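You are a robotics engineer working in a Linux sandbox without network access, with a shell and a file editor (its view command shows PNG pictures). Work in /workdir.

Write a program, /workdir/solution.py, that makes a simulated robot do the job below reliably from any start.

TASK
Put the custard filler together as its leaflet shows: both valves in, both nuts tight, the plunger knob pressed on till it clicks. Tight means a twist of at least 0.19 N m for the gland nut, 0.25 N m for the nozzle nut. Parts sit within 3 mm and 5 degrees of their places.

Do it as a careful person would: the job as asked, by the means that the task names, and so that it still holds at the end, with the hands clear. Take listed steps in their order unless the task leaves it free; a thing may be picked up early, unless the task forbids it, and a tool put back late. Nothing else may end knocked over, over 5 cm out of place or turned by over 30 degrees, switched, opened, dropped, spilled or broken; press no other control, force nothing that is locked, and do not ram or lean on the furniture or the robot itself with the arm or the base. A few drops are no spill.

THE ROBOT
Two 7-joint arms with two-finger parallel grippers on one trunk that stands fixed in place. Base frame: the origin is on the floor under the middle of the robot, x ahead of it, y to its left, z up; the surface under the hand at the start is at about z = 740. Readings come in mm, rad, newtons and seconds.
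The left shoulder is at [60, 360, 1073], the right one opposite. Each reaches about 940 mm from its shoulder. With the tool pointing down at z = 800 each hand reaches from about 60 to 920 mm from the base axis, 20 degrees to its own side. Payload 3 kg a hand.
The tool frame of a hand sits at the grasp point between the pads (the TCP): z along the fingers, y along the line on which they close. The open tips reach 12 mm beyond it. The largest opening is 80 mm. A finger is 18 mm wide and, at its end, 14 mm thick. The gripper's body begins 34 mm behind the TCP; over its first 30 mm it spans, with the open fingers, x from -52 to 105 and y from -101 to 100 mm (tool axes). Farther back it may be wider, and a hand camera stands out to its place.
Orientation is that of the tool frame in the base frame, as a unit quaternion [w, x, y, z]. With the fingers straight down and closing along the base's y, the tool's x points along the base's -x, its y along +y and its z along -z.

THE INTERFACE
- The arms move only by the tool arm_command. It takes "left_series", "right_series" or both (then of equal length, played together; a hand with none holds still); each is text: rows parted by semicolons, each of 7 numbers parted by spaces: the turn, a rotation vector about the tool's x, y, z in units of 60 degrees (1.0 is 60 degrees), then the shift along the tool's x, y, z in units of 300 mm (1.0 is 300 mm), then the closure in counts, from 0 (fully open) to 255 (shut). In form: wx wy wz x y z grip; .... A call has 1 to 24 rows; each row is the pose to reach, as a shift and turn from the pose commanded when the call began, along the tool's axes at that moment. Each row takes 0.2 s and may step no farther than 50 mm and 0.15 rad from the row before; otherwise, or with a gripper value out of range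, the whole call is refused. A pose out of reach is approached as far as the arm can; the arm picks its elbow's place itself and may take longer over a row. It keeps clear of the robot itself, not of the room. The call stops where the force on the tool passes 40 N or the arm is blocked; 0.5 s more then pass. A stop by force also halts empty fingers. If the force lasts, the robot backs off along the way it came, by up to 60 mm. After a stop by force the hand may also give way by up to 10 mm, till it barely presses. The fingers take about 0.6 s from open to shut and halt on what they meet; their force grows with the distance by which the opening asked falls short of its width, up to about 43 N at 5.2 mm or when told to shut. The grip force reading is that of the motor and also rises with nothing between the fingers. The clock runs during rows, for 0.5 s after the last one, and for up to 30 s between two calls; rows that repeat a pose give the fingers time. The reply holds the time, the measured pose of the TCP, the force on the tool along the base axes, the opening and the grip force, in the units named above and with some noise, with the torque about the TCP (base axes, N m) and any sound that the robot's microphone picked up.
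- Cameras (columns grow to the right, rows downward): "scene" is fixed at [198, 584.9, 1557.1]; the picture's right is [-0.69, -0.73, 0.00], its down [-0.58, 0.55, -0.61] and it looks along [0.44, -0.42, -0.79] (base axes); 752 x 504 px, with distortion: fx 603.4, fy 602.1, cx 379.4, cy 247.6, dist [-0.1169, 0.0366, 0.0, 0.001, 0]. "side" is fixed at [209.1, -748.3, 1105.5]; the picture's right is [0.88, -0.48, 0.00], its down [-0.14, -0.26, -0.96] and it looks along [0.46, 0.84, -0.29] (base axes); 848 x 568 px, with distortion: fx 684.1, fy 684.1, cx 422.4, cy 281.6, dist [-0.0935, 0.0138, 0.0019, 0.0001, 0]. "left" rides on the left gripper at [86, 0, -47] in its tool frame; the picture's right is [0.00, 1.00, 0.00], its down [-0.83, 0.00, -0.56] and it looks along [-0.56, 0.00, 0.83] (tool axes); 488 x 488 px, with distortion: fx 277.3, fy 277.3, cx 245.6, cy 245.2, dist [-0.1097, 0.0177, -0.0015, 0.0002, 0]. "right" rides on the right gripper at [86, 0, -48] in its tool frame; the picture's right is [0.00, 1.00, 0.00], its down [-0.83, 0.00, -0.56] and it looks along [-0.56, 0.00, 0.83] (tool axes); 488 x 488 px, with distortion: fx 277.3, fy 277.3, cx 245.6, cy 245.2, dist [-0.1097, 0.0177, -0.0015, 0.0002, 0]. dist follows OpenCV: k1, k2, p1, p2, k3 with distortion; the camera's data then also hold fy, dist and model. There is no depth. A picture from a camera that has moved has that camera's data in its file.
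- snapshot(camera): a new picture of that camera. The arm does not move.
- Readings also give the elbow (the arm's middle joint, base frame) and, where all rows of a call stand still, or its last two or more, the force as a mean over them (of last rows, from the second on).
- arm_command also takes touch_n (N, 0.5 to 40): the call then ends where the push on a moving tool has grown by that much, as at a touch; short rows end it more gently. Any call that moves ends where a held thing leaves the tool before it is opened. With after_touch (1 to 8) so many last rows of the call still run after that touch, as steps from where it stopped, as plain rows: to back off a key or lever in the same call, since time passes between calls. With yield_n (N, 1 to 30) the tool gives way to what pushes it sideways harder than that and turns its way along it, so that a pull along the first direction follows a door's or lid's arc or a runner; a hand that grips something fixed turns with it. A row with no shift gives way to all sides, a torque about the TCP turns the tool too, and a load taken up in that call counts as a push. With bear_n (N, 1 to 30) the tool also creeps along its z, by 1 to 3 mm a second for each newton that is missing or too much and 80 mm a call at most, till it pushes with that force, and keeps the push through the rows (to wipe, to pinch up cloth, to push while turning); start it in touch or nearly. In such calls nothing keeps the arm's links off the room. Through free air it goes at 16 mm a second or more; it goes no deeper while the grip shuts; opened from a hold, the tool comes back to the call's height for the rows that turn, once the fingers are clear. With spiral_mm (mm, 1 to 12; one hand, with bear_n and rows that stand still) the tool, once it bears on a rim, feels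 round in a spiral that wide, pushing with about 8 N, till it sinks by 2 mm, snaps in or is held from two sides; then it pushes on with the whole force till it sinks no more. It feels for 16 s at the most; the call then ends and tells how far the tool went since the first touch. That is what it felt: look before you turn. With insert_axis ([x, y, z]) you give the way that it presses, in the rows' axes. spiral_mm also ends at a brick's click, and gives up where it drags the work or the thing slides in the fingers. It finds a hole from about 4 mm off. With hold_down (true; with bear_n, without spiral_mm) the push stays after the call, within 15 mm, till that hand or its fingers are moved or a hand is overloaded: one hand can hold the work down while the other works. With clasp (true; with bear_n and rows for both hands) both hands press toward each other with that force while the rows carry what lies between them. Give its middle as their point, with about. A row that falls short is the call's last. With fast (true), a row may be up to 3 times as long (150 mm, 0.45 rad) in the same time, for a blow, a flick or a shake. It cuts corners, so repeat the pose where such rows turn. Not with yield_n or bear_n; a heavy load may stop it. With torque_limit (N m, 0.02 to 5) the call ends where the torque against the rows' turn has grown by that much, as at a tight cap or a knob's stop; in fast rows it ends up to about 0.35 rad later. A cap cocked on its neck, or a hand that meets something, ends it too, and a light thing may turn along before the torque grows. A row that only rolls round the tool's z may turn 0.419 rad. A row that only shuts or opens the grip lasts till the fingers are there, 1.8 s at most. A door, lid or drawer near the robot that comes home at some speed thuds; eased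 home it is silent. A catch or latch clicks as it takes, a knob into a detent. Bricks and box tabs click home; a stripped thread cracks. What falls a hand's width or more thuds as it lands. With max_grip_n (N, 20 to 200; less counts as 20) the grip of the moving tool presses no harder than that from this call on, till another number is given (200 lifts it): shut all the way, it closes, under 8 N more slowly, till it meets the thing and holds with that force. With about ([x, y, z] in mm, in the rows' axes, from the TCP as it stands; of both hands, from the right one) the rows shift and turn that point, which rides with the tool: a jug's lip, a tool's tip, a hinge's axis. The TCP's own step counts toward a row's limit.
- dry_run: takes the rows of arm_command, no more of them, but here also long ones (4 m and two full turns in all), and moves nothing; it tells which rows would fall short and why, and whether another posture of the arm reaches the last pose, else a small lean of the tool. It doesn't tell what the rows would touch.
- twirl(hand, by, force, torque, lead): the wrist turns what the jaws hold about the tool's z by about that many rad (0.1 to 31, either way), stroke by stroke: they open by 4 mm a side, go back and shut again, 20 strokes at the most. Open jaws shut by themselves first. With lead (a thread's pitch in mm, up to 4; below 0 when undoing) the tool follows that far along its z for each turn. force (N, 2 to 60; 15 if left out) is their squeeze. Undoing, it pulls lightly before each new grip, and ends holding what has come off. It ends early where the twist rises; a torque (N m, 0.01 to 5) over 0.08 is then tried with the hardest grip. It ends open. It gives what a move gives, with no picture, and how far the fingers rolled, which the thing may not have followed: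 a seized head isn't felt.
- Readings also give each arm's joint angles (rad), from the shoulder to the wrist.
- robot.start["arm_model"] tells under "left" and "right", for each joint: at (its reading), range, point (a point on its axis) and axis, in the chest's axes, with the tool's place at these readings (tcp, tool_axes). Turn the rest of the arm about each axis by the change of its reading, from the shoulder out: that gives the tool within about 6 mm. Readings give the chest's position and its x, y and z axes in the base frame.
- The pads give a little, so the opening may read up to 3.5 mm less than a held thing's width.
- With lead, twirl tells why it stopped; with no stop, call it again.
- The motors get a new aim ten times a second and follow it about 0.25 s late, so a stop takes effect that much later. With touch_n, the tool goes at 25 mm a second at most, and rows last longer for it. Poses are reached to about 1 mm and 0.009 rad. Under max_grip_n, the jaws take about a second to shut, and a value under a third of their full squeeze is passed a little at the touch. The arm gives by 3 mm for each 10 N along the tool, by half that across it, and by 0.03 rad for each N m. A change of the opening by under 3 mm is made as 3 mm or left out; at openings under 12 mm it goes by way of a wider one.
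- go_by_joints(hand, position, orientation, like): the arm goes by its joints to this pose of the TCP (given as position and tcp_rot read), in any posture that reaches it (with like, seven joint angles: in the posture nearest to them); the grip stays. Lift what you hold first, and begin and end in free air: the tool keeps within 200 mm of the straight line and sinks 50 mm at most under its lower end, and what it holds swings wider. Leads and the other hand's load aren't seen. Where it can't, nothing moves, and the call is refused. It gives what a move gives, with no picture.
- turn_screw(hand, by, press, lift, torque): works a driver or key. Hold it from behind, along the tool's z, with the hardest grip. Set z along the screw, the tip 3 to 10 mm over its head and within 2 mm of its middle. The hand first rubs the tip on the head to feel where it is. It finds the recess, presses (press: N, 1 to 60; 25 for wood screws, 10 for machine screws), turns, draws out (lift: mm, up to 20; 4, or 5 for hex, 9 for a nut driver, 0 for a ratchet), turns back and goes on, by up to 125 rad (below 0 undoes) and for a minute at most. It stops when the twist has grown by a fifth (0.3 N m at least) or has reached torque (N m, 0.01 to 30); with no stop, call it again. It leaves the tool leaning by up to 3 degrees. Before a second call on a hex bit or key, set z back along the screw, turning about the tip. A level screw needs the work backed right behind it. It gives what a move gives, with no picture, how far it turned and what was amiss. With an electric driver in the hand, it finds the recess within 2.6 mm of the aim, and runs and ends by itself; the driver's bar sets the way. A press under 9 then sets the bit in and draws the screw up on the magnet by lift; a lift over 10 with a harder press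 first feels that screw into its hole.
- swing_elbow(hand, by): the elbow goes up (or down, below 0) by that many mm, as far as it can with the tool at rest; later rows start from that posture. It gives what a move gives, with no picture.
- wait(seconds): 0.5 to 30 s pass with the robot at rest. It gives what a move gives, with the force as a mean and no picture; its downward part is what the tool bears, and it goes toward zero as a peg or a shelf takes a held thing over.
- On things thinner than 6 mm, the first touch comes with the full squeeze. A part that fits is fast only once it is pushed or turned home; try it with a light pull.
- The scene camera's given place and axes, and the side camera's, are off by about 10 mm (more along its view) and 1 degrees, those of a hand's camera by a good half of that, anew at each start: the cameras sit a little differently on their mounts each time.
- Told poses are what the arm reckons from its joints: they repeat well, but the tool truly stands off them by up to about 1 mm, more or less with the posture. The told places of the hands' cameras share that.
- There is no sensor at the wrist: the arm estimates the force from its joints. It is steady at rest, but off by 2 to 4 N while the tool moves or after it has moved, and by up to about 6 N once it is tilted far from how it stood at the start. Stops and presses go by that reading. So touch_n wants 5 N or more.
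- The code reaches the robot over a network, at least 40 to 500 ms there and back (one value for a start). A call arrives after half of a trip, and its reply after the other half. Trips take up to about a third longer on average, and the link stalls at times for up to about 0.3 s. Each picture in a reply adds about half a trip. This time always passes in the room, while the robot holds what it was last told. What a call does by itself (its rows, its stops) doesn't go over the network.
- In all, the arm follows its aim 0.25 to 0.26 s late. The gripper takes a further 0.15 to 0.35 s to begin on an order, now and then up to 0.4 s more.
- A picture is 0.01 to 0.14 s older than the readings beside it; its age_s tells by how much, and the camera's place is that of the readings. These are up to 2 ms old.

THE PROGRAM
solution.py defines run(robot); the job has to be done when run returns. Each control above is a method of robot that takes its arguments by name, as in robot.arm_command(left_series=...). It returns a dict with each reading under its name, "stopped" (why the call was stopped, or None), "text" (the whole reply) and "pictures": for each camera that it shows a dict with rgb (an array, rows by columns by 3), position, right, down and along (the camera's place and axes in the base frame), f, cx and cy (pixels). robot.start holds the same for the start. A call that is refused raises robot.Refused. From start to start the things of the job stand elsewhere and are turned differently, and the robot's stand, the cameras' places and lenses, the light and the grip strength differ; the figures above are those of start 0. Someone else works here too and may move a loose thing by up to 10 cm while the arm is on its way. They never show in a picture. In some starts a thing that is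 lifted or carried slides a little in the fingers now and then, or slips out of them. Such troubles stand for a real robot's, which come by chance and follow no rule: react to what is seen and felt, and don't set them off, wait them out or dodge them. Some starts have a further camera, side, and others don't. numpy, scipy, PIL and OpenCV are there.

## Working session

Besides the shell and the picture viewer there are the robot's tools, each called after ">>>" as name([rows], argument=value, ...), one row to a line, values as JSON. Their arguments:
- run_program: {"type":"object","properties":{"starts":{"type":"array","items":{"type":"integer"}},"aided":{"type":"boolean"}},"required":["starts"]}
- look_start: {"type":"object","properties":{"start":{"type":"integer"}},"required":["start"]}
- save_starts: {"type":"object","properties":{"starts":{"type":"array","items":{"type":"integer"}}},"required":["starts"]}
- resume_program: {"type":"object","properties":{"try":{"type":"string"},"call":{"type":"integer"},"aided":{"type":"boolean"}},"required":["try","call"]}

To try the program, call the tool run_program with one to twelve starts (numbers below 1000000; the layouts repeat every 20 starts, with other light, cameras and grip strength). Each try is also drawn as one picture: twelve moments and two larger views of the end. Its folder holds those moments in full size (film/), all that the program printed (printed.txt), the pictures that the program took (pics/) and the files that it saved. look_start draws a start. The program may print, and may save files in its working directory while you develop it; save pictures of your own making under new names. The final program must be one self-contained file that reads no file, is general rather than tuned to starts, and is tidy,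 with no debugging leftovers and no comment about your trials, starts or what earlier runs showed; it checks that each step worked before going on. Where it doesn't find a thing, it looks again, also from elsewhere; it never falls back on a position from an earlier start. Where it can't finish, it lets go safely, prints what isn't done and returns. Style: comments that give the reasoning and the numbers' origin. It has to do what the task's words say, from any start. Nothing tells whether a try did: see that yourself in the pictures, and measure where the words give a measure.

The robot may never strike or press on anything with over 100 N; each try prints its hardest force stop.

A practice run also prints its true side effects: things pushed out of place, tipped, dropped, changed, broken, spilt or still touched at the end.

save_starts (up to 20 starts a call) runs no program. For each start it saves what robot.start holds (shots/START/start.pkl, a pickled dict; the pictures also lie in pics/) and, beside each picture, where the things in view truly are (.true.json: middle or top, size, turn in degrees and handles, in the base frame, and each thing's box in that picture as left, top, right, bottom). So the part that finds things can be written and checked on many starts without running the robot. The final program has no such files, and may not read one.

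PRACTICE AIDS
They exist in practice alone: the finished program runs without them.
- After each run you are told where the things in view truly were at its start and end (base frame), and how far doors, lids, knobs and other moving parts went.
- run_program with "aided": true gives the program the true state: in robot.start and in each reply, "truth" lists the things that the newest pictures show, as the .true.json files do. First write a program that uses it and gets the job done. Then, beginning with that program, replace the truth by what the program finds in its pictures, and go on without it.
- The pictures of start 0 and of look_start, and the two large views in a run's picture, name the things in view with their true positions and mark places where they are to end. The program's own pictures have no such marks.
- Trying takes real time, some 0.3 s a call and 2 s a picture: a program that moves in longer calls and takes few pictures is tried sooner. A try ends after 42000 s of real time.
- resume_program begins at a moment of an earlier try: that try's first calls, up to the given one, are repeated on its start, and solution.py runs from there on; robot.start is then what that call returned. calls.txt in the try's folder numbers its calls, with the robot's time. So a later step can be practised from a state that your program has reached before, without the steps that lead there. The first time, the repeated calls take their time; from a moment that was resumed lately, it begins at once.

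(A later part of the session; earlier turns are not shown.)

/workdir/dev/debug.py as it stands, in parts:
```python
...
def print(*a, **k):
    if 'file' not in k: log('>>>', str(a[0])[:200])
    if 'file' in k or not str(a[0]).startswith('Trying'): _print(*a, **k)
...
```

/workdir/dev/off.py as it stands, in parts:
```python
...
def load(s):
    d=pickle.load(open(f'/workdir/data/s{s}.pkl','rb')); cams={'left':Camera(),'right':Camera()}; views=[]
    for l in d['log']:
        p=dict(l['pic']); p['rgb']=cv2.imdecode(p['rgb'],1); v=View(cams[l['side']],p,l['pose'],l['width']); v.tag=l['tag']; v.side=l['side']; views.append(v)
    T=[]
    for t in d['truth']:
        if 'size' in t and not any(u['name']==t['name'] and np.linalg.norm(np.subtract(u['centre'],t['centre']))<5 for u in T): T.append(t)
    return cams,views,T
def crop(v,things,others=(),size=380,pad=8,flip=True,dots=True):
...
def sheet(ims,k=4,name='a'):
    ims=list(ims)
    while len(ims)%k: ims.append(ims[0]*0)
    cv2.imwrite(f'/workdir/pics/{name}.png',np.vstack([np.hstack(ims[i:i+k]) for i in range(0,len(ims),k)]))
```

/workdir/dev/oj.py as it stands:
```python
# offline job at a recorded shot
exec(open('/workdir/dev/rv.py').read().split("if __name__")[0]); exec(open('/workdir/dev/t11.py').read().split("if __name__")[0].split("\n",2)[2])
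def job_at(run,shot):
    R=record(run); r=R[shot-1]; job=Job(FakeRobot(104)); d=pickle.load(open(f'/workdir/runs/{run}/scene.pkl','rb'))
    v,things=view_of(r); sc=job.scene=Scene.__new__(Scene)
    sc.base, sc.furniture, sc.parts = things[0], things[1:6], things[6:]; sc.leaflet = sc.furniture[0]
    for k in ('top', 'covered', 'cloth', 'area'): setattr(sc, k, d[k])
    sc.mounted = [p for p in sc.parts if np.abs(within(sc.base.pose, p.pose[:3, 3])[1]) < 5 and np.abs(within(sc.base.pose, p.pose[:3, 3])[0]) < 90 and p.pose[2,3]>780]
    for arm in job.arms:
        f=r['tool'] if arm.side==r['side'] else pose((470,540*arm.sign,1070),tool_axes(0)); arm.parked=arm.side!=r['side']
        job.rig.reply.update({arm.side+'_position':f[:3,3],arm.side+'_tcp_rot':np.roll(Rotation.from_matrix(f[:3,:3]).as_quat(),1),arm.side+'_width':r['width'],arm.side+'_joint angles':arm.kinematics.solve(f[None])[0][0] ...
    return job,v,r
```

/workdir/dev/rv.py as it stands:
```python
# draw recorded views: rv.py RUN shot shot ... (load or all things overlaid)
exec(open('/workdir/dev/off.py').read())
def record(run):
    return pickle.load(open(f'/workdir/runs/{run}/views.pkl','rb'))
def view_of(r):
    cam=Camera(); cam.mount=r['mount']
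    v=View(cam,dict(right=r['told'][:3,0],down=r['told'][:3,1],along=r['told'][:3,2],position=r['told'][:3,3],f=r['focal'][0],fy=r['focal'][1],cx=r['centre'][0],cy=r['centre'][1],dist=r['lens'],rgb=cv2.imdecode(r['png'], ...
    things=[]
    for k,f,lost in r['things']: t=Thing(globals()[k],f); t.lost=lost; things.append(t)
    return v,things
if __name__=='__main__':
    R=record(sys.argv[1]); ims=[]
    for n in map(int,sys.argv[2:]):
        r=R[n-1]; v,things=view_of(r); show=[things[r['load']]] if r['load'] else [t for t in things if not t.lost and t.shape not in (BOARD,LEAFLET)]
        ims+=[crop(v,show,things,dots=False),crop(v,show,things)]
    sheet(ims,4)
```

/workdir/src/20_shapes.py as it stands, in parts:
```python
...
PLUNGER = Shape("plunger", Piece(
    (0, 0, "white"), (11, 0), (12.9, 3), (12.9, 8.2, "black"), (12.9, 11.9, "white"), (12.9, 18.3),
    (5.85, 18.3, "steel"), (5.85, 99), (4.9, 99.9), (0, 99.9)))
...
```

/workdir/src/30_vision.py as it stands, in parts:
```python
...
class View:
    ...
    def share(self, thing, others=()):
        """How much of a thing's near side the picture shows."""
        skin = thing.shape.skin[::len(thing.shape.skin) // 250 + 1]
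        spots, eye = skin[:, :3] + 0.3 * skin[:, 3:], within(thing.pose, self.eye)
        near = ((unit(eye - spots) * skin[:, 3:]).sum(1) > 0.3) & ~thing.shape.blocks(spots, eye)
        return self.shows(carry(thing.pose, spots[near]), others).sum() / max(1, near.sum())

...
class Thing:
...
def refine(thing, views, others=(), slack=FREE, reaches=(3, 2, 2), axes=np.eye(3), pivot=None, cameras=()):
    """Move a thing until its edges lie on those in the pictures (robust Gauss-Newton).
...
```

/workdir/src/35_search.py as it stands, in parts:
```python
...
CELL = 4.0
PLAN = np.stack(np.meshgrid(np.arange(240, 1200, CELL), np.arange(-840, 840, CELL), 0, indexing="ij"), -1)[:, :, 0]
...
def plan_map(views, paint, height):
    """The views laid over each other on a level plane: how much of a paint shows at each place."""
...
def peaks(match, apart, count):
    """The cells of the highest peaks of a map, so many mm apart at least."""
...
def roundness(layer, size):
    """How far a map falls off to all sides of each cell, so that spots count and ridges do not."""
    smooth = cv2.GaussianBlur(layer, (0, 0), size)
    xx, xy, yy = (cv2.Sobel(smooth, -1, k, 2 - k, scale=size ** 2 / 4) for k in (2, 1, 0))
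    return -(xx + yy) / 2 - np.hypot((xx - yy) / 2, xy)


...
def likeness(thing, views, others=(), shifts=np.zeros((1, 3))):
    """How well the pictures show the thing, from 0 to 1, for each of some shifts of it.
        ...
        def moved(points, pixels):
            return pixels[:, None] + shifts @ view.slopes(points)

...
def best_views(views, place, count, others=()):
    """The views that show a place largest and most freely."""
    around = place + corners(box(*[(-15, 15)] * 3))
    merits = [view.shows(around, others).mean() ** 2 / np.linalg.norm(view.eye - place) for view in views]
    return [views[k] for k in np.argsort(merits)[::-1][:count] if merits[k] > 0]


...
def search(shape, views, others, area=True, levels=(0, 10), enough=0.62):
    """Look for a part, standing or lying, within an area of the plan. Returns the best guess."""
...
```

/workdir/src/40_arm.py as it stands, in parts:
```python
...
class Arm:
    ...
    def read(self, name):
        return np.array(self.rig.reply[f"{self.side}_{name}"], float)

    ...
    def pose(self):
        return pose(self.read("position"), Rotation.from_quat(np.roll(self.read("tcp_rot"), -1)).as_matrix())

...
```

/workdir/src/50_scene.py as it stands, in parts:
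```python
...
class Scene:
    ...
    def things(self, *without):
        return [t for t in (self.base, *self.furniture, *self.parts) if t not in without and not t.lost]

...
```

View /workdir/pics/a.png

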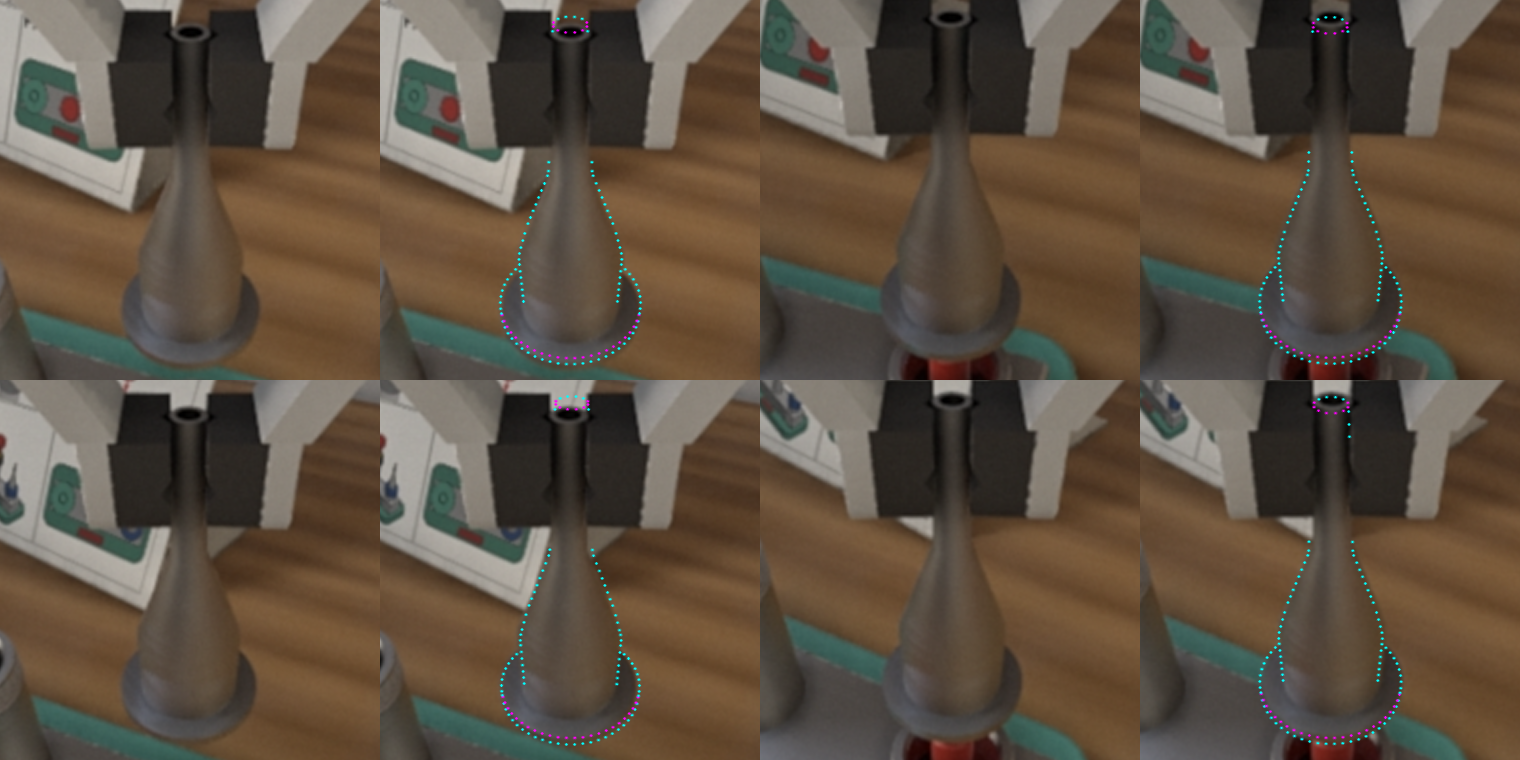

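```bash
cd /workdir && export OPENBLAS_NUM_THREADS=1 && cat > dev/t17.py <<'E'
exec(open('/workdir/dev/oj.py').read())
run='025_start200'
R=record(run); job,v,r=job_at(run,19); sc=job.scene
views=[]
for r in R[:18]:
    v,_=view_of(r); v.camera.mount=[x for x in R if x['side']==r['side']][-1]['mount']; views.append(v)
pl=Thing(PLUNGER,pose((452,414,750)))
others=[t for t in sc.things() if t.shape is not PLUNGER]
near=best_views(views,pl.middle,6,others); refine(pl,near,others,(8,8,4,.2,.2,.2),(5,4,3,3,2,2)); print(pl.middle,likeness(pl,near,others),[round(likeness(pl,[v],others)[0],2) for v in near])
ims=[crop(v,[pl],others,size=300,pad=25) for v in views if v.share(pl)>0.3]
layers=[plan_map(views,'white',l+7) for l in (0,10)]
blobs=np.max([roundness(l,0.75*12.9/CELL) for l in layers],axis=0)*sc.area
print([(PLAN[c][:2].tolist(),round(float(blobs[c]),3)) for c in peaks(blobs,25,30)])
sheet(ims,4)
cv2.imwrite('pics/b.png',cv2.resize(np.vstack([layers[1][::-1,::-1]*255,blobs[::-1,::-1]*1000,sc.area[::-1,::-1]*255]).clip(0,255).astype(np.uint8),None,fx=1.5,fy=1.5))
E
python dev/t17.py
```

```text
[452.   413.44 802.55] [0.51] [np.float64(0.56), np.float64(0.53), np.float64(0.4), np.float64(0.28), np.float64(0.28), np.float64(0.33)]
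[([556.0, -240.0], 0.146), ([828.0, -624.0], 0.121), ([1172.0, -248.0], 0.108), ([1140.0, -236.0], 0.104), ([828.0, -552.0], 0.099), ([1140.0, -576.0], 0.091), ([1164.0, -600.0], 0.091), ([864.0, 44.0], 0.09), ([1140.0, -540.0], 0.077), ([436.0, 408.0], 0.077), ([612.0, 364.0], 0.075), ([1168.0, -564.0], 0.068), ([580.0, -232.0], 0.067), ([588.0, 376.0], 0.065), ([836.0, -584.0], 0.056), ([580.0, 444.0], 0.054), ([480.0, 352.0], 0.052), ([804.0, -656.0], 0.051), ([560.0, 492.0], 0.045), ([768.0, -516.0], 0.044), ([568.0, 360.0], 0.042), ([676.0, -476.0], 0.041), ([464.0, 468.0], 0.041), ([784.0, -688.0], 0.039), ([628.0, 412.0], 0.038), ([484.0, -4.0], 0.036), ([908.0, 448.0], 0.036), ([532.0, 304.0], 0.035), ([596.0, -500.0], 0.035), ([644.0, 496.0], 0.034)]
```

View /workdir/pics/a.png

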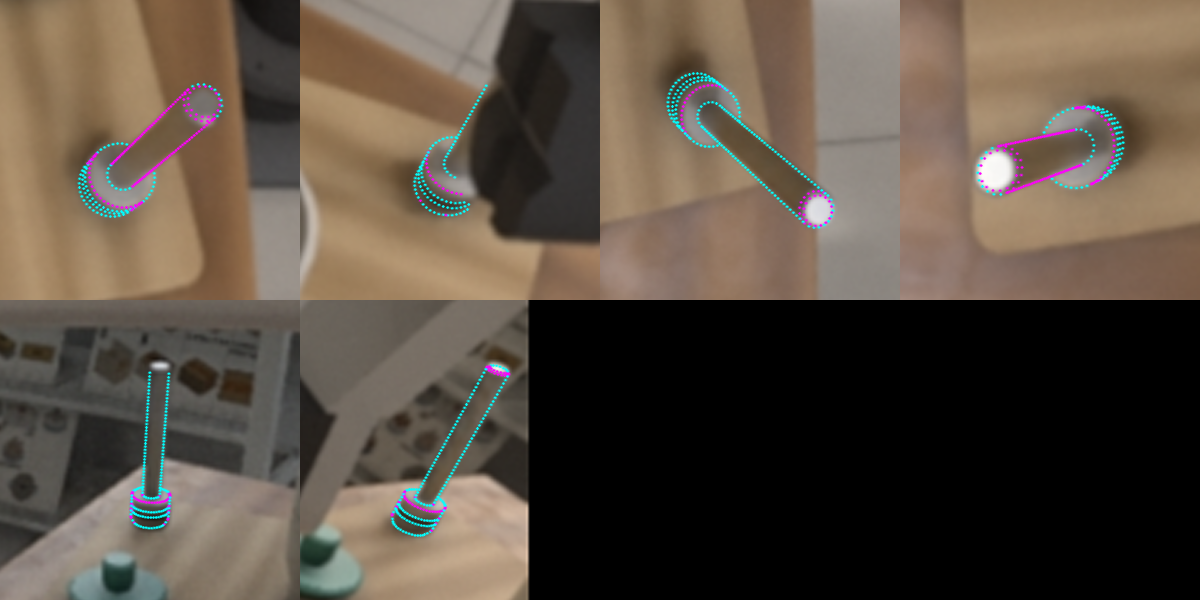

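View /workdir/pics/b.png

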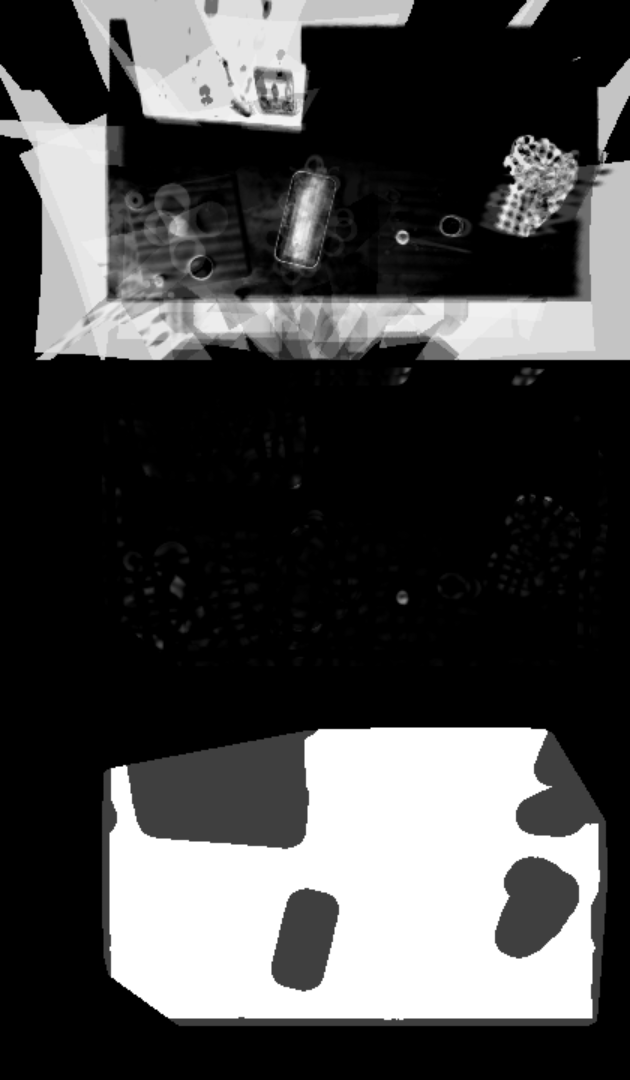

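```bash
cd /workdir && export OPENBLAS_NUM_THREADS=1 && grep -n "plunger" runs/025_start214/log.txt | cut -c1-190 | head -32; cat dev/t5.py
```

```text
1: 125.8 stock cpu 35 base 0.81 lid 0.73 knob 0.85 nozzle nut 0.86 collar 0.87 valve 0.79 valve 0.57 hopper 0.72 gland nut 0.77 plunger 0.70 nozzle 0.53
158:1208.2 PICK plunger call 639 left lean 0 cost 1.3 at [587.1 206.1 790.3] tilt 0 tool [-35.5  -0.1  -0.2] grip [ 0.   0.  93.7]
159:1220.0   follow #79 plunger moved [-0.  -0.2 -0. ] share 1.00 match 0.66 err [ 0.1 -0.1  0.3] tilt 0.2/0
160:1223.4   follow #80 plunger moved [0.1 0.1 0. ] share 1.00 match 0.65 err [0.3 0.  0.3] tilt 0.1/0
164:1234.2 >>> Trying again: the plunger slipped out of the fingers.
165:1234.2 FIND_AGAIN plunger call 656
178:1344.7 PICK plunger call 713 left lean 90 cost 4.1 at [637.7 128.9 750.5] tilt 96 tool [-32.7  -5.6  -0. ] grip [-8.  0.  9.]
179:1368.4   follow #90 plunger moved [ 0.8  1.  -0. ] share 1.00 match 0.69 err [-0.5 -0.1  0.5] tilt 95.6/95
180:1382.2   follow #91 plunger moved [0.2 0.7 0. ] share 1.00 match 0.73 err [-0.3  0.6  0.6] tilt 95.7/95
187:1420.2 FIND_AGAIN plunger call 744
189:1438.7 PICK plunger call 757 right lean -74 cost 7.7 at [613.7  47.5 748.1] tilt 99 tool [89.2 24.9  0. ] grip [ 7.9  0.  43.7]
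190:1469.0   follow #96 plunger moved [-0.6  0.5 -0. ] share 0.72 match 0.59 err [-0.9  0.9 -1.9] tilt 98.9/95
191:1482.9   follow #97 plunger moved [0. 0. 0.] share 1.00 match 0.29 err [-0.9  0.9 -1.9] tilt 98.9/95
192:1482.9 >>> Trying again: the plunger is not where it was.
193:1482.9 FIND_AGAIN plunger call 769
195:1500.5 PICK plunger call 780 right lean -74 cost 12.5 at [614.5  47.5 749.1] tilt 98 tool [91.  23.5  0. ] grip [10.9  0.  74.6]
196:1521.7   follow #101 plunger moved [ 0.4 -0.2  0. ] share 1.00 match 0.46 err [ 1.   0.3 -0.9] tilt 97.5/95
197:1529.8   follow #102 plunger moved [0. 0. 0.] share 1.00 match 0.25 err [ 1.   0.3 -0.9] tilt 97.5/95
198:1529.8 >>> Trying again: the plunger is not where it was.
199:1529.8 FIND_AGAIN plunger call 788
201:1547.7 PICK plunger call 799 right lean -74 cost 8.7 at [614.   47.4 750.1] tilt 96 tool [89.8 22.2  0. ] grip [10.9  0.  87.8]
202:1566.5   follow #106 plunger moved [ 0.1 -0.6 -0. ] share 1.00 match 0.44 err [ 0.1 -0.2  0. ] tilt 96.2/95
203:1574.7   follow #107 plunger moved [0. 0. 0.] share 1.00 match 0.28 err [ 0.1 -0.2  0. ] tilt 96.2/95
204:1574.7 >>> Trying again: the plunger is not where it was.
205:1574.7 FIND_AGAIN plunger call 807
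207:1592.3 PICK plunger call 818 right lean -74 cost 9.8 at [614.3  47.4 749.5] tilt 97 tool [90.4 23.   0. ] grip [10.9  0.  83.4]
208:1612.3   follow #111 plunger moved [ 0.5 -0.1 -0. ] share 1.00 match 0.46 err [ 0.8  0.3 -0.5] tilt 97.0/95
209:1620.5   follow #112 plunger moved [0. 0. 0.] share 1.00 match 0.26 err [ 0.8  0.3 -0.5] tilt 97.0/95
210:1620.5 >>> Trying again: the plunger is not where it was.
211:1620.5 FIND_AGAIN plunger call 826
213:1638.1 PICK plunger call 837 right lean -74 cost 9.6 at [614.2  47.4 749.3] tilt 96 tool [90.2 22.4  0. ] grip [10.9  0.  83.4]
214:1655.7   follow #116 plunger moved [-0.1  0.1 -0. ] share 1.00 match 0.49 err [ 0.1  0.5 -0.7] tilt 96.4/95
exec(open('/workdir/dev/off.py').read())
def scene(s,verbose=True):
    cams,views,T=load(s); t0=time.process_time(); out=[]
    def report(th,key):
        c=[t for t in T if (NAMES.get(t['name']) is th.shape) or (th.shape.name in t['name'] and th.shape in(BOARD,LEAFLET))]
        tilt=math.degrees(math.acos(np.clip(th.axis[2],-1,1)))
        if not c: out.append(f'{key} ?{th.match:.2f}'); return
        mid=th.middle if th.shape is not LEAFLET else th.pose[:3,3]+np.cross(UP,th.pose[:3,0])*96
        t=min(c,key=lambda t:np.linalg.norm(mid-t['centre'])); k=2 if th.shape in(BOARD,LEAFLET) else 3; e=np.linalg.norm((mid-t['centre'])[:k]); dt=0 if k==2 else abs(tilt-t['tilt'])
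        if th.shape is COLLAR: dt=min(dt,abs(180-tilt-t['tilt']))
        out.append(f"{key} {th.match:.2f}/{e:.1f}"+(f"/{dt:.0f}d" if dt>3 else '')+('!!!' if e>4 or dt>8 else ''))
    base=find_base(views,(),list(cams.values())); things=[base]; report(base,'base')
    things.append(find_leaflet(views,things)); report(things[-1],'leaf')
    bs=find_boards(views,things); things+=bs
    0 and out.append(str([(int(r.shape.height),within(pose(b.pose[:3,3]),r.middle)[:2].round(-1).astype(int).tolist()) for b,r in (bs[:2],bs[2:])]).replace(' ',''))
    top,cov=find_table(views); table=cv2.dilate(top,disc(8))*(1-0.75*cov)
    t1=time.process_time()
    for sh in (LID,KNOB,NOZZLE_NUT,COLLAR,VALVE,VALVE,HOPPER,GLAND_NUT,PLUNGER,NOZZLE):
        th=search(sh,views,things,table); report(th,sh.name[:3] if sh is not NOZZLE_NUT else 'nut'); things.append(th)
    print(s,' '.join(out),'t %.0f+%.0f'%(t1-t0,time.process_time()-t1),flush=True)
    return views,things,T
if __name__=='__main__':
    for s in map(int,sys.argv[1:]): scene(s)
```

```bash
cd /workdir && export OPENBLAS_NUM_THREADS=1 && cat > dev/t18.py <<'E'
exec(open('/workdir/dev/rv.py').read().split("if __name__")[0])
R=record(sys.argv[1]); ims=[]
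for n in map(int,sys.argv[3:]):
    v,things=view_of(R[n-1]); show=[t for t in things if t.shape is globals()[sys.argv[2]]][:1]
    ims+=[crop(v,show,things,dots=False,pad=30),crop(v,show,things,pad=30)]
sheet(ims,4)
E
python dev/t18.py 025_start214 PLUNGER 96 97 101 102
```

```text
(no output)
```

View /workdir/pics/a.png

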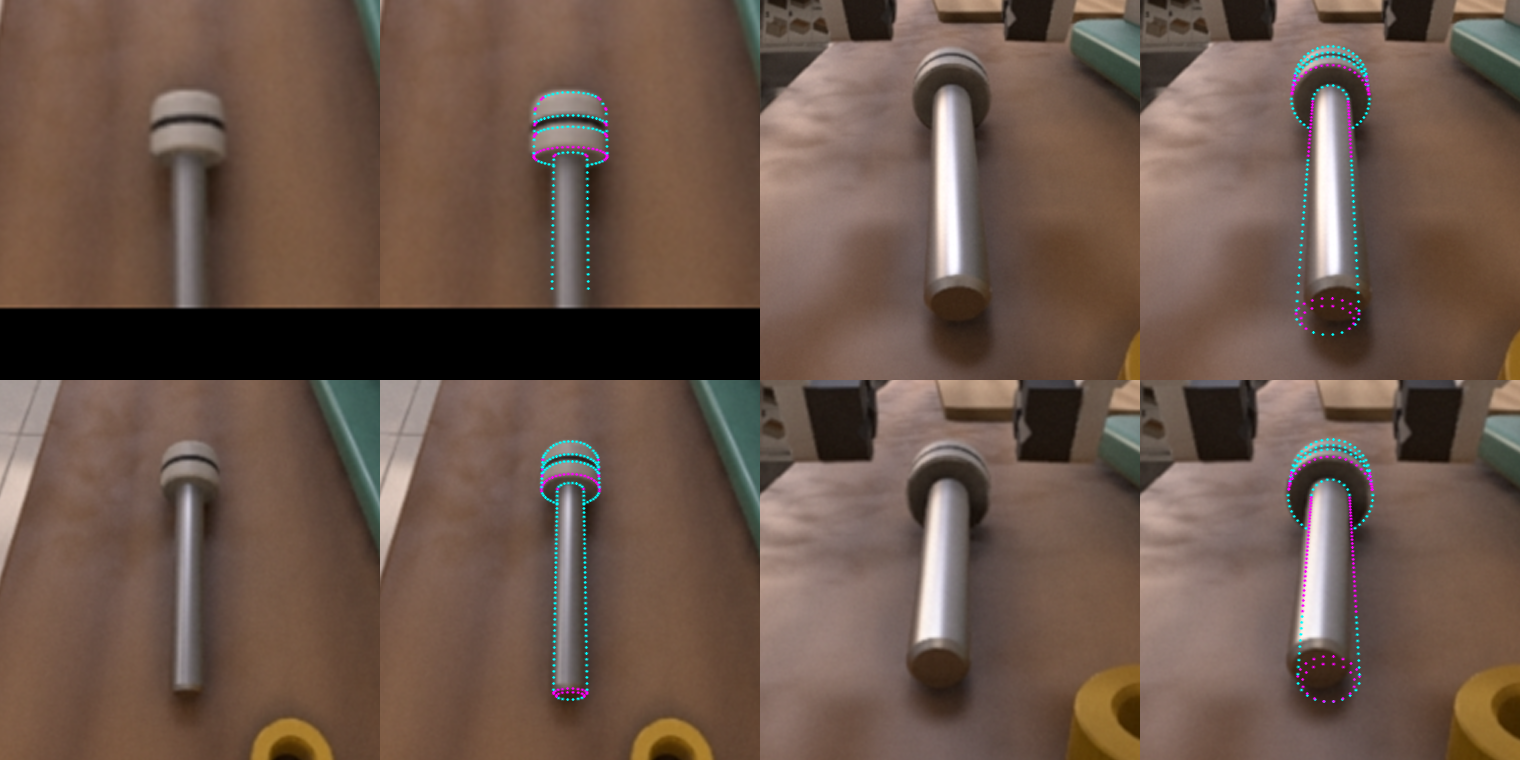

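```bash
cd /workdir && for r in 025_start17 025_start201; do awk '/PICK nozzle call/{p=1} /PICK nozzle nut/{p=0} p' runs/$r/log.txt | cut -c1-200; done; for r in runs/02[45]_*; do awk '/PICK nozzle call/{p=1} /PICK nozzle nut/{p=0} p' $r/log.txt | grep "load #" | tail -1 | cut -c1-150; done
```

```text
 444.8 PICK nozzle call 272 right lean 0 cost 1.1 at [ 590.3 -329.   789.8] tilt 0 tool [6.9 0.2 0.3] grip [ 0.   0.  70.7]
 450.5   follow #42 nozzle moved [-0.1  0.2 -0. ] share 1.00 match 0.47 err [0.2 0.2 0.8] tilt 0.3/0
 453.6   follow #43 nozzle moved [ 0.  -0.2 -0. ] share 1.00 match 0.46 err [ 0.2 -0.   0.8] tilt 0.3/0
 460.7   gripped width 6.1 force 27.5
 460.7 INSERT  call 285
 465.0   follow #44 base moved [-0.  -0.5  0. ] share 0.90 match 0.63 err [ 0.3 -0.   0.6] tilt 0.1/0
 465.0    hyp [np.float64(0.54), np.float64(0.54), np.float64(0.54)]
 465.0   load #44 moved [ 0.2 -0.  -0. ] turn 0.2 match 0.54 err [-0.6 -0.2  0.5] tilt 0.3/0
 467.9   follow #45 base moved [0.4 0.5 0. ] share 0.87 match 0.60 err [0.7 0.4 0.6] tilt 0.1/0
 467.9    hyp [np.float64(0.51), np.float64(0.51), np.float64(0.51)]
 467.9   load #45 moved [0.  0.1 0. ] turn 0.0 match 0.51 err [-0.5 -0.7  0.4] tilt 0.3/0
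 480.7   bear 10.1:0/0 10.1:7/2 10.1:6/2 10.1:8/2 10.1:0/0
 480.7    short 7.1 drop 0 aside 0
 495.8   bear 4.1:0/1 4.1:4/1 4.1:5/2 4.1:5/2 4.1:7/2 4.2:-1/3
 495.8    short 1.1 drop 0 aside 2.5
 495.8   let go: foot [83.2 -1.9 64.8] F [ 2.   2.  -0.7]
 499.2    seen 46 nozzle share 1.00 match 0.33
 356.9 PICK nozzle call 230 right lean 30 cost 2.4 at [ 705.7 -266.8  790.7] tilt 0 tool [-27.9  30.1  -0. ] grip [-1.  0. 74.]
 370.6   follow #36 nozzle moved [-1.7  2.4 -0. ] share 1.00 match 0.49 err [-2.   1.6  1.7] tilt 0.2/0
 373.6   follow #37 nozzle moved [-0.8  0.6 -0.1] share 1.00 match 0.50 err [-2.8  2.2  1.6] tilt 0.2/0
 381.2   gripped width 5.4 force 39.0
 381.2 INSERT  call 245
 386.1   follow #38 base moved [-0.6  0.4 -0. ] share 0.33 match 0.48 err [-1.5  0.4  1.2] tilt 0.1/0
 386.1    hyp [np.float64(0.37), np.float64(0.43), np.float64(0.43)]
 386.1   load #38 moved [ 0.3  0.1 -0. ] turn 0.2 match 0.37 err [-3.7 -1.   2.7] tilt 0.1/0
 389.4   follow #39 base moved [ 0.4  0.3 -0. ] share 0.30 match 0.42 err [-1.2  0.7  1.2] tilt 0.2/0
 389.4    hyp [np.float64(0.41), np.float64(0.43), np.float64(0.44)]
 389.4   load #39 moved [0.  0.1 0. ] turn -0.0 match 0.41 err [-4.2 -0.5  2.1] tilt 0.1/0
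 403.5   bear 11.6:-1/1 11.6:2/2 11.5:4/2 11.5:5/3 11.5:6/3 11.6:-1/1
 403.5    short 8.5 drop 0 aside 0
 415.9   bear 6.1:0/1 6.2:3/3 6.1:6/3 6.1:1/0
 415.9    short 3.1 drop 0 aside 2.5
 429.3   bear 11.7:-0/1 11.7:2/1 11.7:4/1 11.7:5/2 11.7:0/1
 429.3    short 8.7 drop 0 aside -2.5
 443.6   bear 24.1:-0/1 24.0:2/1 23.8:5/1 23.8:5/1 23.8:5/1 23.6:6/1 24.0:2/1
 443.6    short 20.6 drop 0 aside 5
 460.6   bear 21.8:-3/1 19.6:-2/2 17.2:-1/1 14.8:-2/2 12.2:-1/1 12.0:2/1 12.0:3/2 12.0:4/2 12.0:-0/0
 460.6    short 9.0 drop 0 aside -5
 462.0 >>> Trying again: the nozzle does not go in.
 462.0 INSERT  call 299
 464.7   follow #40 base moved [ 0.2 -0.2  0. ] share 0.33 match 0.49 err [-1.   0.5  1.2] tilt 0.1/0
 464.7    hyp [np.float64(0.34), np.float64(0.44), np.float64(0.44)]
 464.7   load #40 moved [ 0.2 -0.1  2.1] turn 4.7 match 0.44 err [-0.9  0.7  0.9] tilt 5.0/5
 464.7 >>> Trying again: the nozzle is not held as planned.
 464.7 INSERT  call 304
 466.5   follow #41 base moved [-0.3  0.2  0. ] share 0.31 match 0.45 err [-1.3  0.7  1.2] tilt 0.1/0
 466.5    hyp [np.float64(0.43), np.float64(0.43), np.float64(0.42)]
 466.5   load #41 moved [-0.   0.1 -0. ] turn 0.0 match 0.43 err [-1.7  0.6  0.9] tilt 0.4/0
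 469.7   follow #42 base moved [ 0.1  0.1 -0. ] share 0.32 match 0.41 err [-1.1  0.9  1.2] tilt 0.1/0
 469.7    hyp [np.float64(0.46), np.float64(0.46), np.float64(0.46)]
 469.7   load #42 moved [ 0.  -0.1 -0. ] turn 0.0 match 0.46 err [-1.6  0.6  0.8] tilt 0.4/0
 487.8   bear 9.0:-2/2 5.5:-3/2 3.4:-2/0 3.2:2/2 3.2:5/3 3.3:6/4 3.3:7/4 3.4:-1/0
 487.8    short 0.3 drop 0 aside 0
 487.8   let go: foot [83.3  0.7 64.1] F [-0.2 -0.3 -1.4]
 491.5    seen 43 nozzle share 1.00 match 0.42
 405.8   load #34 moved [ 0. -0. -0.] turn 0.1 match 0.48 err [-0.1 -0.   0.1] tilt 0.6/1
 400.4   load #34 moved [ 0.2  0.1 -0. ] turn 0.2 match 0.49 err [-0.3 -0.3 -0.5] tilt 0.3/0
 450.1   load #42 moved [-0.2 -0.1 -0.1] turn -0.1 match 0.47 err [ 0.3 -0.1  0.7] tilt 0.4/0
 467.9   load #45 moved [0.  0.1 0. ] turn 0.0 match 0.51 err [-0.5 -0.7  0.4] tilt 0.3/0
 355.0   load #34 moved [ 0.  -0.1 -0. ] turn 0.0 match 0.49 err [0.1 0.2 0.7] tilt 0.4/0
 330.0   load #34 moved [ 0.2  0.1 -0. ] turn 0.2 match 0.54 err [ 0.8 -0.1  1.5] tilt 0.4/0
 469.7   load #42 moved [ 0.  -0.1 -0. ] turn 0.0 match 0.46 err [-1.6  0.6  0.8] tilt 0.4/0
 393.0   load #40 moved [-0.2 -0.1 -0.1] turn -0.1 match 0.53 err [ 1.2  0.8 -0.1] tilt 0.3/1
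 751.2   load #63 moved [ 0.5  0.2 -0.1] turn 0.3 match 0.55 err [-0.5  0.2 -0.2] tilt 0.8/1
```

```bash
cd /workdir && export OPENBLAS_NUM_THREADS=1 && nproc && ls runs | tail -15 && ls data | head -50 && cat > dev/t19.py <<'E'
# when do things move by themselves (truth in recorded views)?
import pickle,sys,glob,numpy as np
for d in sorted(glob.glob('/workdir/runs/02[45]_*')):
    try: R=pickle.load(open(d+'/views.pkl','rb'))
    except OSError: continue
    last={}; out=[]
    for n,r in enumerate(R,1):
        for t in r['truth']:
            if 'centre' not in t or 'valve' in t['name'] or 'board' in t['name']: continue
            c=np.array(t['centre'])
            if t['name'] in last and 4<np.linalg.norm(c-last[t['name']][1]) and abs(c[2]-last[t['name']][1][2])<2: out.append(f"{t['name']} #{last[t['name']][0]}-{n} {(c-last[t['name']][1])[:2]}")
            last[t['name']]=n,c
    print(d[-12:],out)
E
python dev/t19.py; grep -n "follow.*collar\|PICK collar" runs/025_start17/log.txt | cut -c1-130;  grep -n "follow.*gland\|PICK gland" runs/025_start19/log.txt | cut -c1-130
```

```text
2
024_start204
024_start205
024_start207
024_start209
024_start211
024_start214
024_start216
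024_start217
024_start219
025_start17
025_start19
025_start200
025_start201
025_start202
025_start214
cal.pkl
col.pkl
s1.pkl
s100.pkl
s101.pkl
s102.pkl
s103.pkl
s104.pkl
s105.pkl
s106.pkl
s107.pkl
s108.pkl
s109.pkl
s110.pkl
s111.pkl
s112.pkl
s113.pkl
s114.pkl
s115.pkl
s116.pkl
s117.pkl
s118.pkl
s119.pkl
scene100.pkl
scene101.pkl
scene102.pkl
scene103.pkl
scene104.pkl
scene105.pkl
scene106.pkl
scene107.pkl
scene108.pkl
scene109.pkl
scene110.pkl
scene111.pkl
scene112.pkl
scene113.pkl
scene114.pkl
scene115.pkl
scene116.pkl
scene117.pkl
scene118.pkl
scene119.pkl
024_start201 []
024_start204 []
024_start216 []
024_start217 []
/025_start17 ['dose collar #68-69 [-24. -18.]']
/025_start19 []
025_start200 []
025_start201 ['pump plunger #58-59 [  0. -11.]']
025_start202 []
025_start214 ['custard hopper #80-81 [ 1. -4.]']
160:1069.9 PICK collar call 601 right lean 0 cost 3.9 at [ 752.  -206.5  757.6] tilt 1 tool [ 4.   0.6 -1.1] grip [ 0.   0.  18.5]
161:1083.8   follow #68 collar moved [0.6 0.  0. ] share 1.00 match 0.69 err [0.6 0.6 0.6] tilt 1.3/0
162:1096.7   follow #69 collar moved [0. 0. 0.] share 1.00 match -0.03 err [24.6 18.6  0.6] tilt 1.3/0
166:1114.2 PICK collar call 626 right lean 0 cost 3.9 at [ 728.2 -225.3  758.5] tilt 1 tool [75.3  0.4  0.4] grip [ 0.   0.  18.5]
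167:1123.2   follow #73 collar moved [-0.3  0.   0. ] share 1.00 match 0.68 err [-0.1 -0.3  1.5] tilt 0.5/0
168:1130.4   follow #74 collar moved [ 0.1 -0.7 -0. ] share 0.99 match 0.68 err [ 0.  -1.   1.5] tilt 0.5/0
106: 730.2 PICK gland nut call 414 right lean 0 cost 3.0 at [485.6 185.9 758.7] tilt 1 tool [105.8  -0.3  -0.5] grip [ 0.   0.  17
107: 745.6   follow #49 gland nut moved [-0.3  0.2 -0. ] share 1.00 match 0.68 err [0.3 0.1 0.7] tilt 0.5/0
108: 759.0   follow #50 gland nut moved [0. 0. 0.] share 1.00 match 0.28 err [0.3 0.1 0.7] tilt 0.5/0
112: 789.4 PICK gland nut call 445 right lean 0 cost 2.9 at [485.6 186.  758.2] tilt 3 tool [25.2  0.   2.5] grip [ 0.   0.  17.6]
113: 803.5   follow #54 gland nut moved [-0.1  0.4 -0. ] share 1.00 match 0.67 err [0.4 0.4 0.2] tilt 2.5/0
114: 817.0   follow #55 gland nut moved [ 0.1 -0.   0. ] share 1.00 match 0.52 err [0.5 0.4 0.3] tilt 2.5/0
```

```bash
cd /workdir && export OPENBLAS_NUM_THREADS=1 && grep -h "follow #" runs/02[45]_*/log.txt | python -c "
import sys,re,collections
D=collections.defaultdict(list)
for l in sys.stdin:
    m=re.search(r'follow #\d+ (.*) moved.*share (\S+) match (\S+)',l)
    if float(m[2])>=.25: D[m[1]].append(float(m[3]))
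for k,v in D.items(): v.sort(); print(k,len(v),v[:10],v[len(v)//2])
"; grep -n "follow.*valve" runs/025_start201/log.txt | cut -c1-130;  python dev/t18.py 025_start19 GLAND_NUT 49 50 54 55
```

```text
valve 55 [-0.02, 0.33, 0.43, 0.44, 0.57, 0.59, 0.61, 0.62, 0.62, 0.62] 0.66
base 223 [0.4, 0.41, 0.41, 0.41, 0.42, 0.43, 0.44, 0.44, 0.45, 0.45] 0.59
nozzle 18 [0.32, 0.43, 0.43, 0.44, 0.45, 0.46, 0.46, 0.46, 0.47, 0.47] 0.47
nozzle nut 22 [0.72, 0.72, 0.72, 0.72, 0.73, 0.73, 0.73, 0.74, 0.74, 0.74] 0.74
plunger 68 [0.21, 0.25, 0.25, 0.26, 0.26, 0.26, 0.26, 0.26, 0.27, 0.27] 0.57
gland nut 14 [0.28, 0.52, 0.59, 0.59, 0.64, 0.65, 0.65, 0.65, 0.67, 0.67] 0.65
collar 14 [-0.03, 0.66, 0.67, 0.68, 0.68, 0.69, 0.69, 0.69, 0.7, 0.7] 0.69
knob 12 [0.62, 0.66, 0.66, 0.66, 0.67, 0.67, 0.69, 0.7, 0.7, 0.7] 0.69
hopper 16 [0.58, 0.6, 0.63, 0.63, 0.67, 0.69, 0.69, 0.69, 0.7, 0.7] 0.7
lid 12 [0.65, 0.67, 0.68, 0.68, 0.69, 0.69, 0.7, 0.71, 0.71, 0.72] 0.7
3: 146.3   follow #19 valve moved [ 0.3 -0.1  0. ] share 1.00 match 0.69 err [-0.3 -1.  -0.3] tilt 0.4/0
4: 152.8   follow #20 valve moved [ 0.8 -0.4  0. ] share 1.00 match 0.70 err [ 0.6 -1.4 -0.3] tilt 0.3/0
22: 237.3   follow #25 valve moved [0. 0. 0.] share 0.06 match 0.00 err [-0.8 -0.6  1.5] tilt 0.3/0
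23: 249.2   follow #26 valve moved [0. 0. 0.] share 1.00 match -0.02 err [92.2 27.4  1.5] tilt 0.3/0
28: 278.0   follow #30 valve moved [0.4 1.6 0. ] share 1.00 match 0.68 err [-1.2  1.9  1. ] tilt 0.8/0
29: 284.5   follow #31 valve moved [0.5 0.3 0. ] share 1.00 match 0.65 err [-0.7  2.2  1. ] tilt 0.8/0
```

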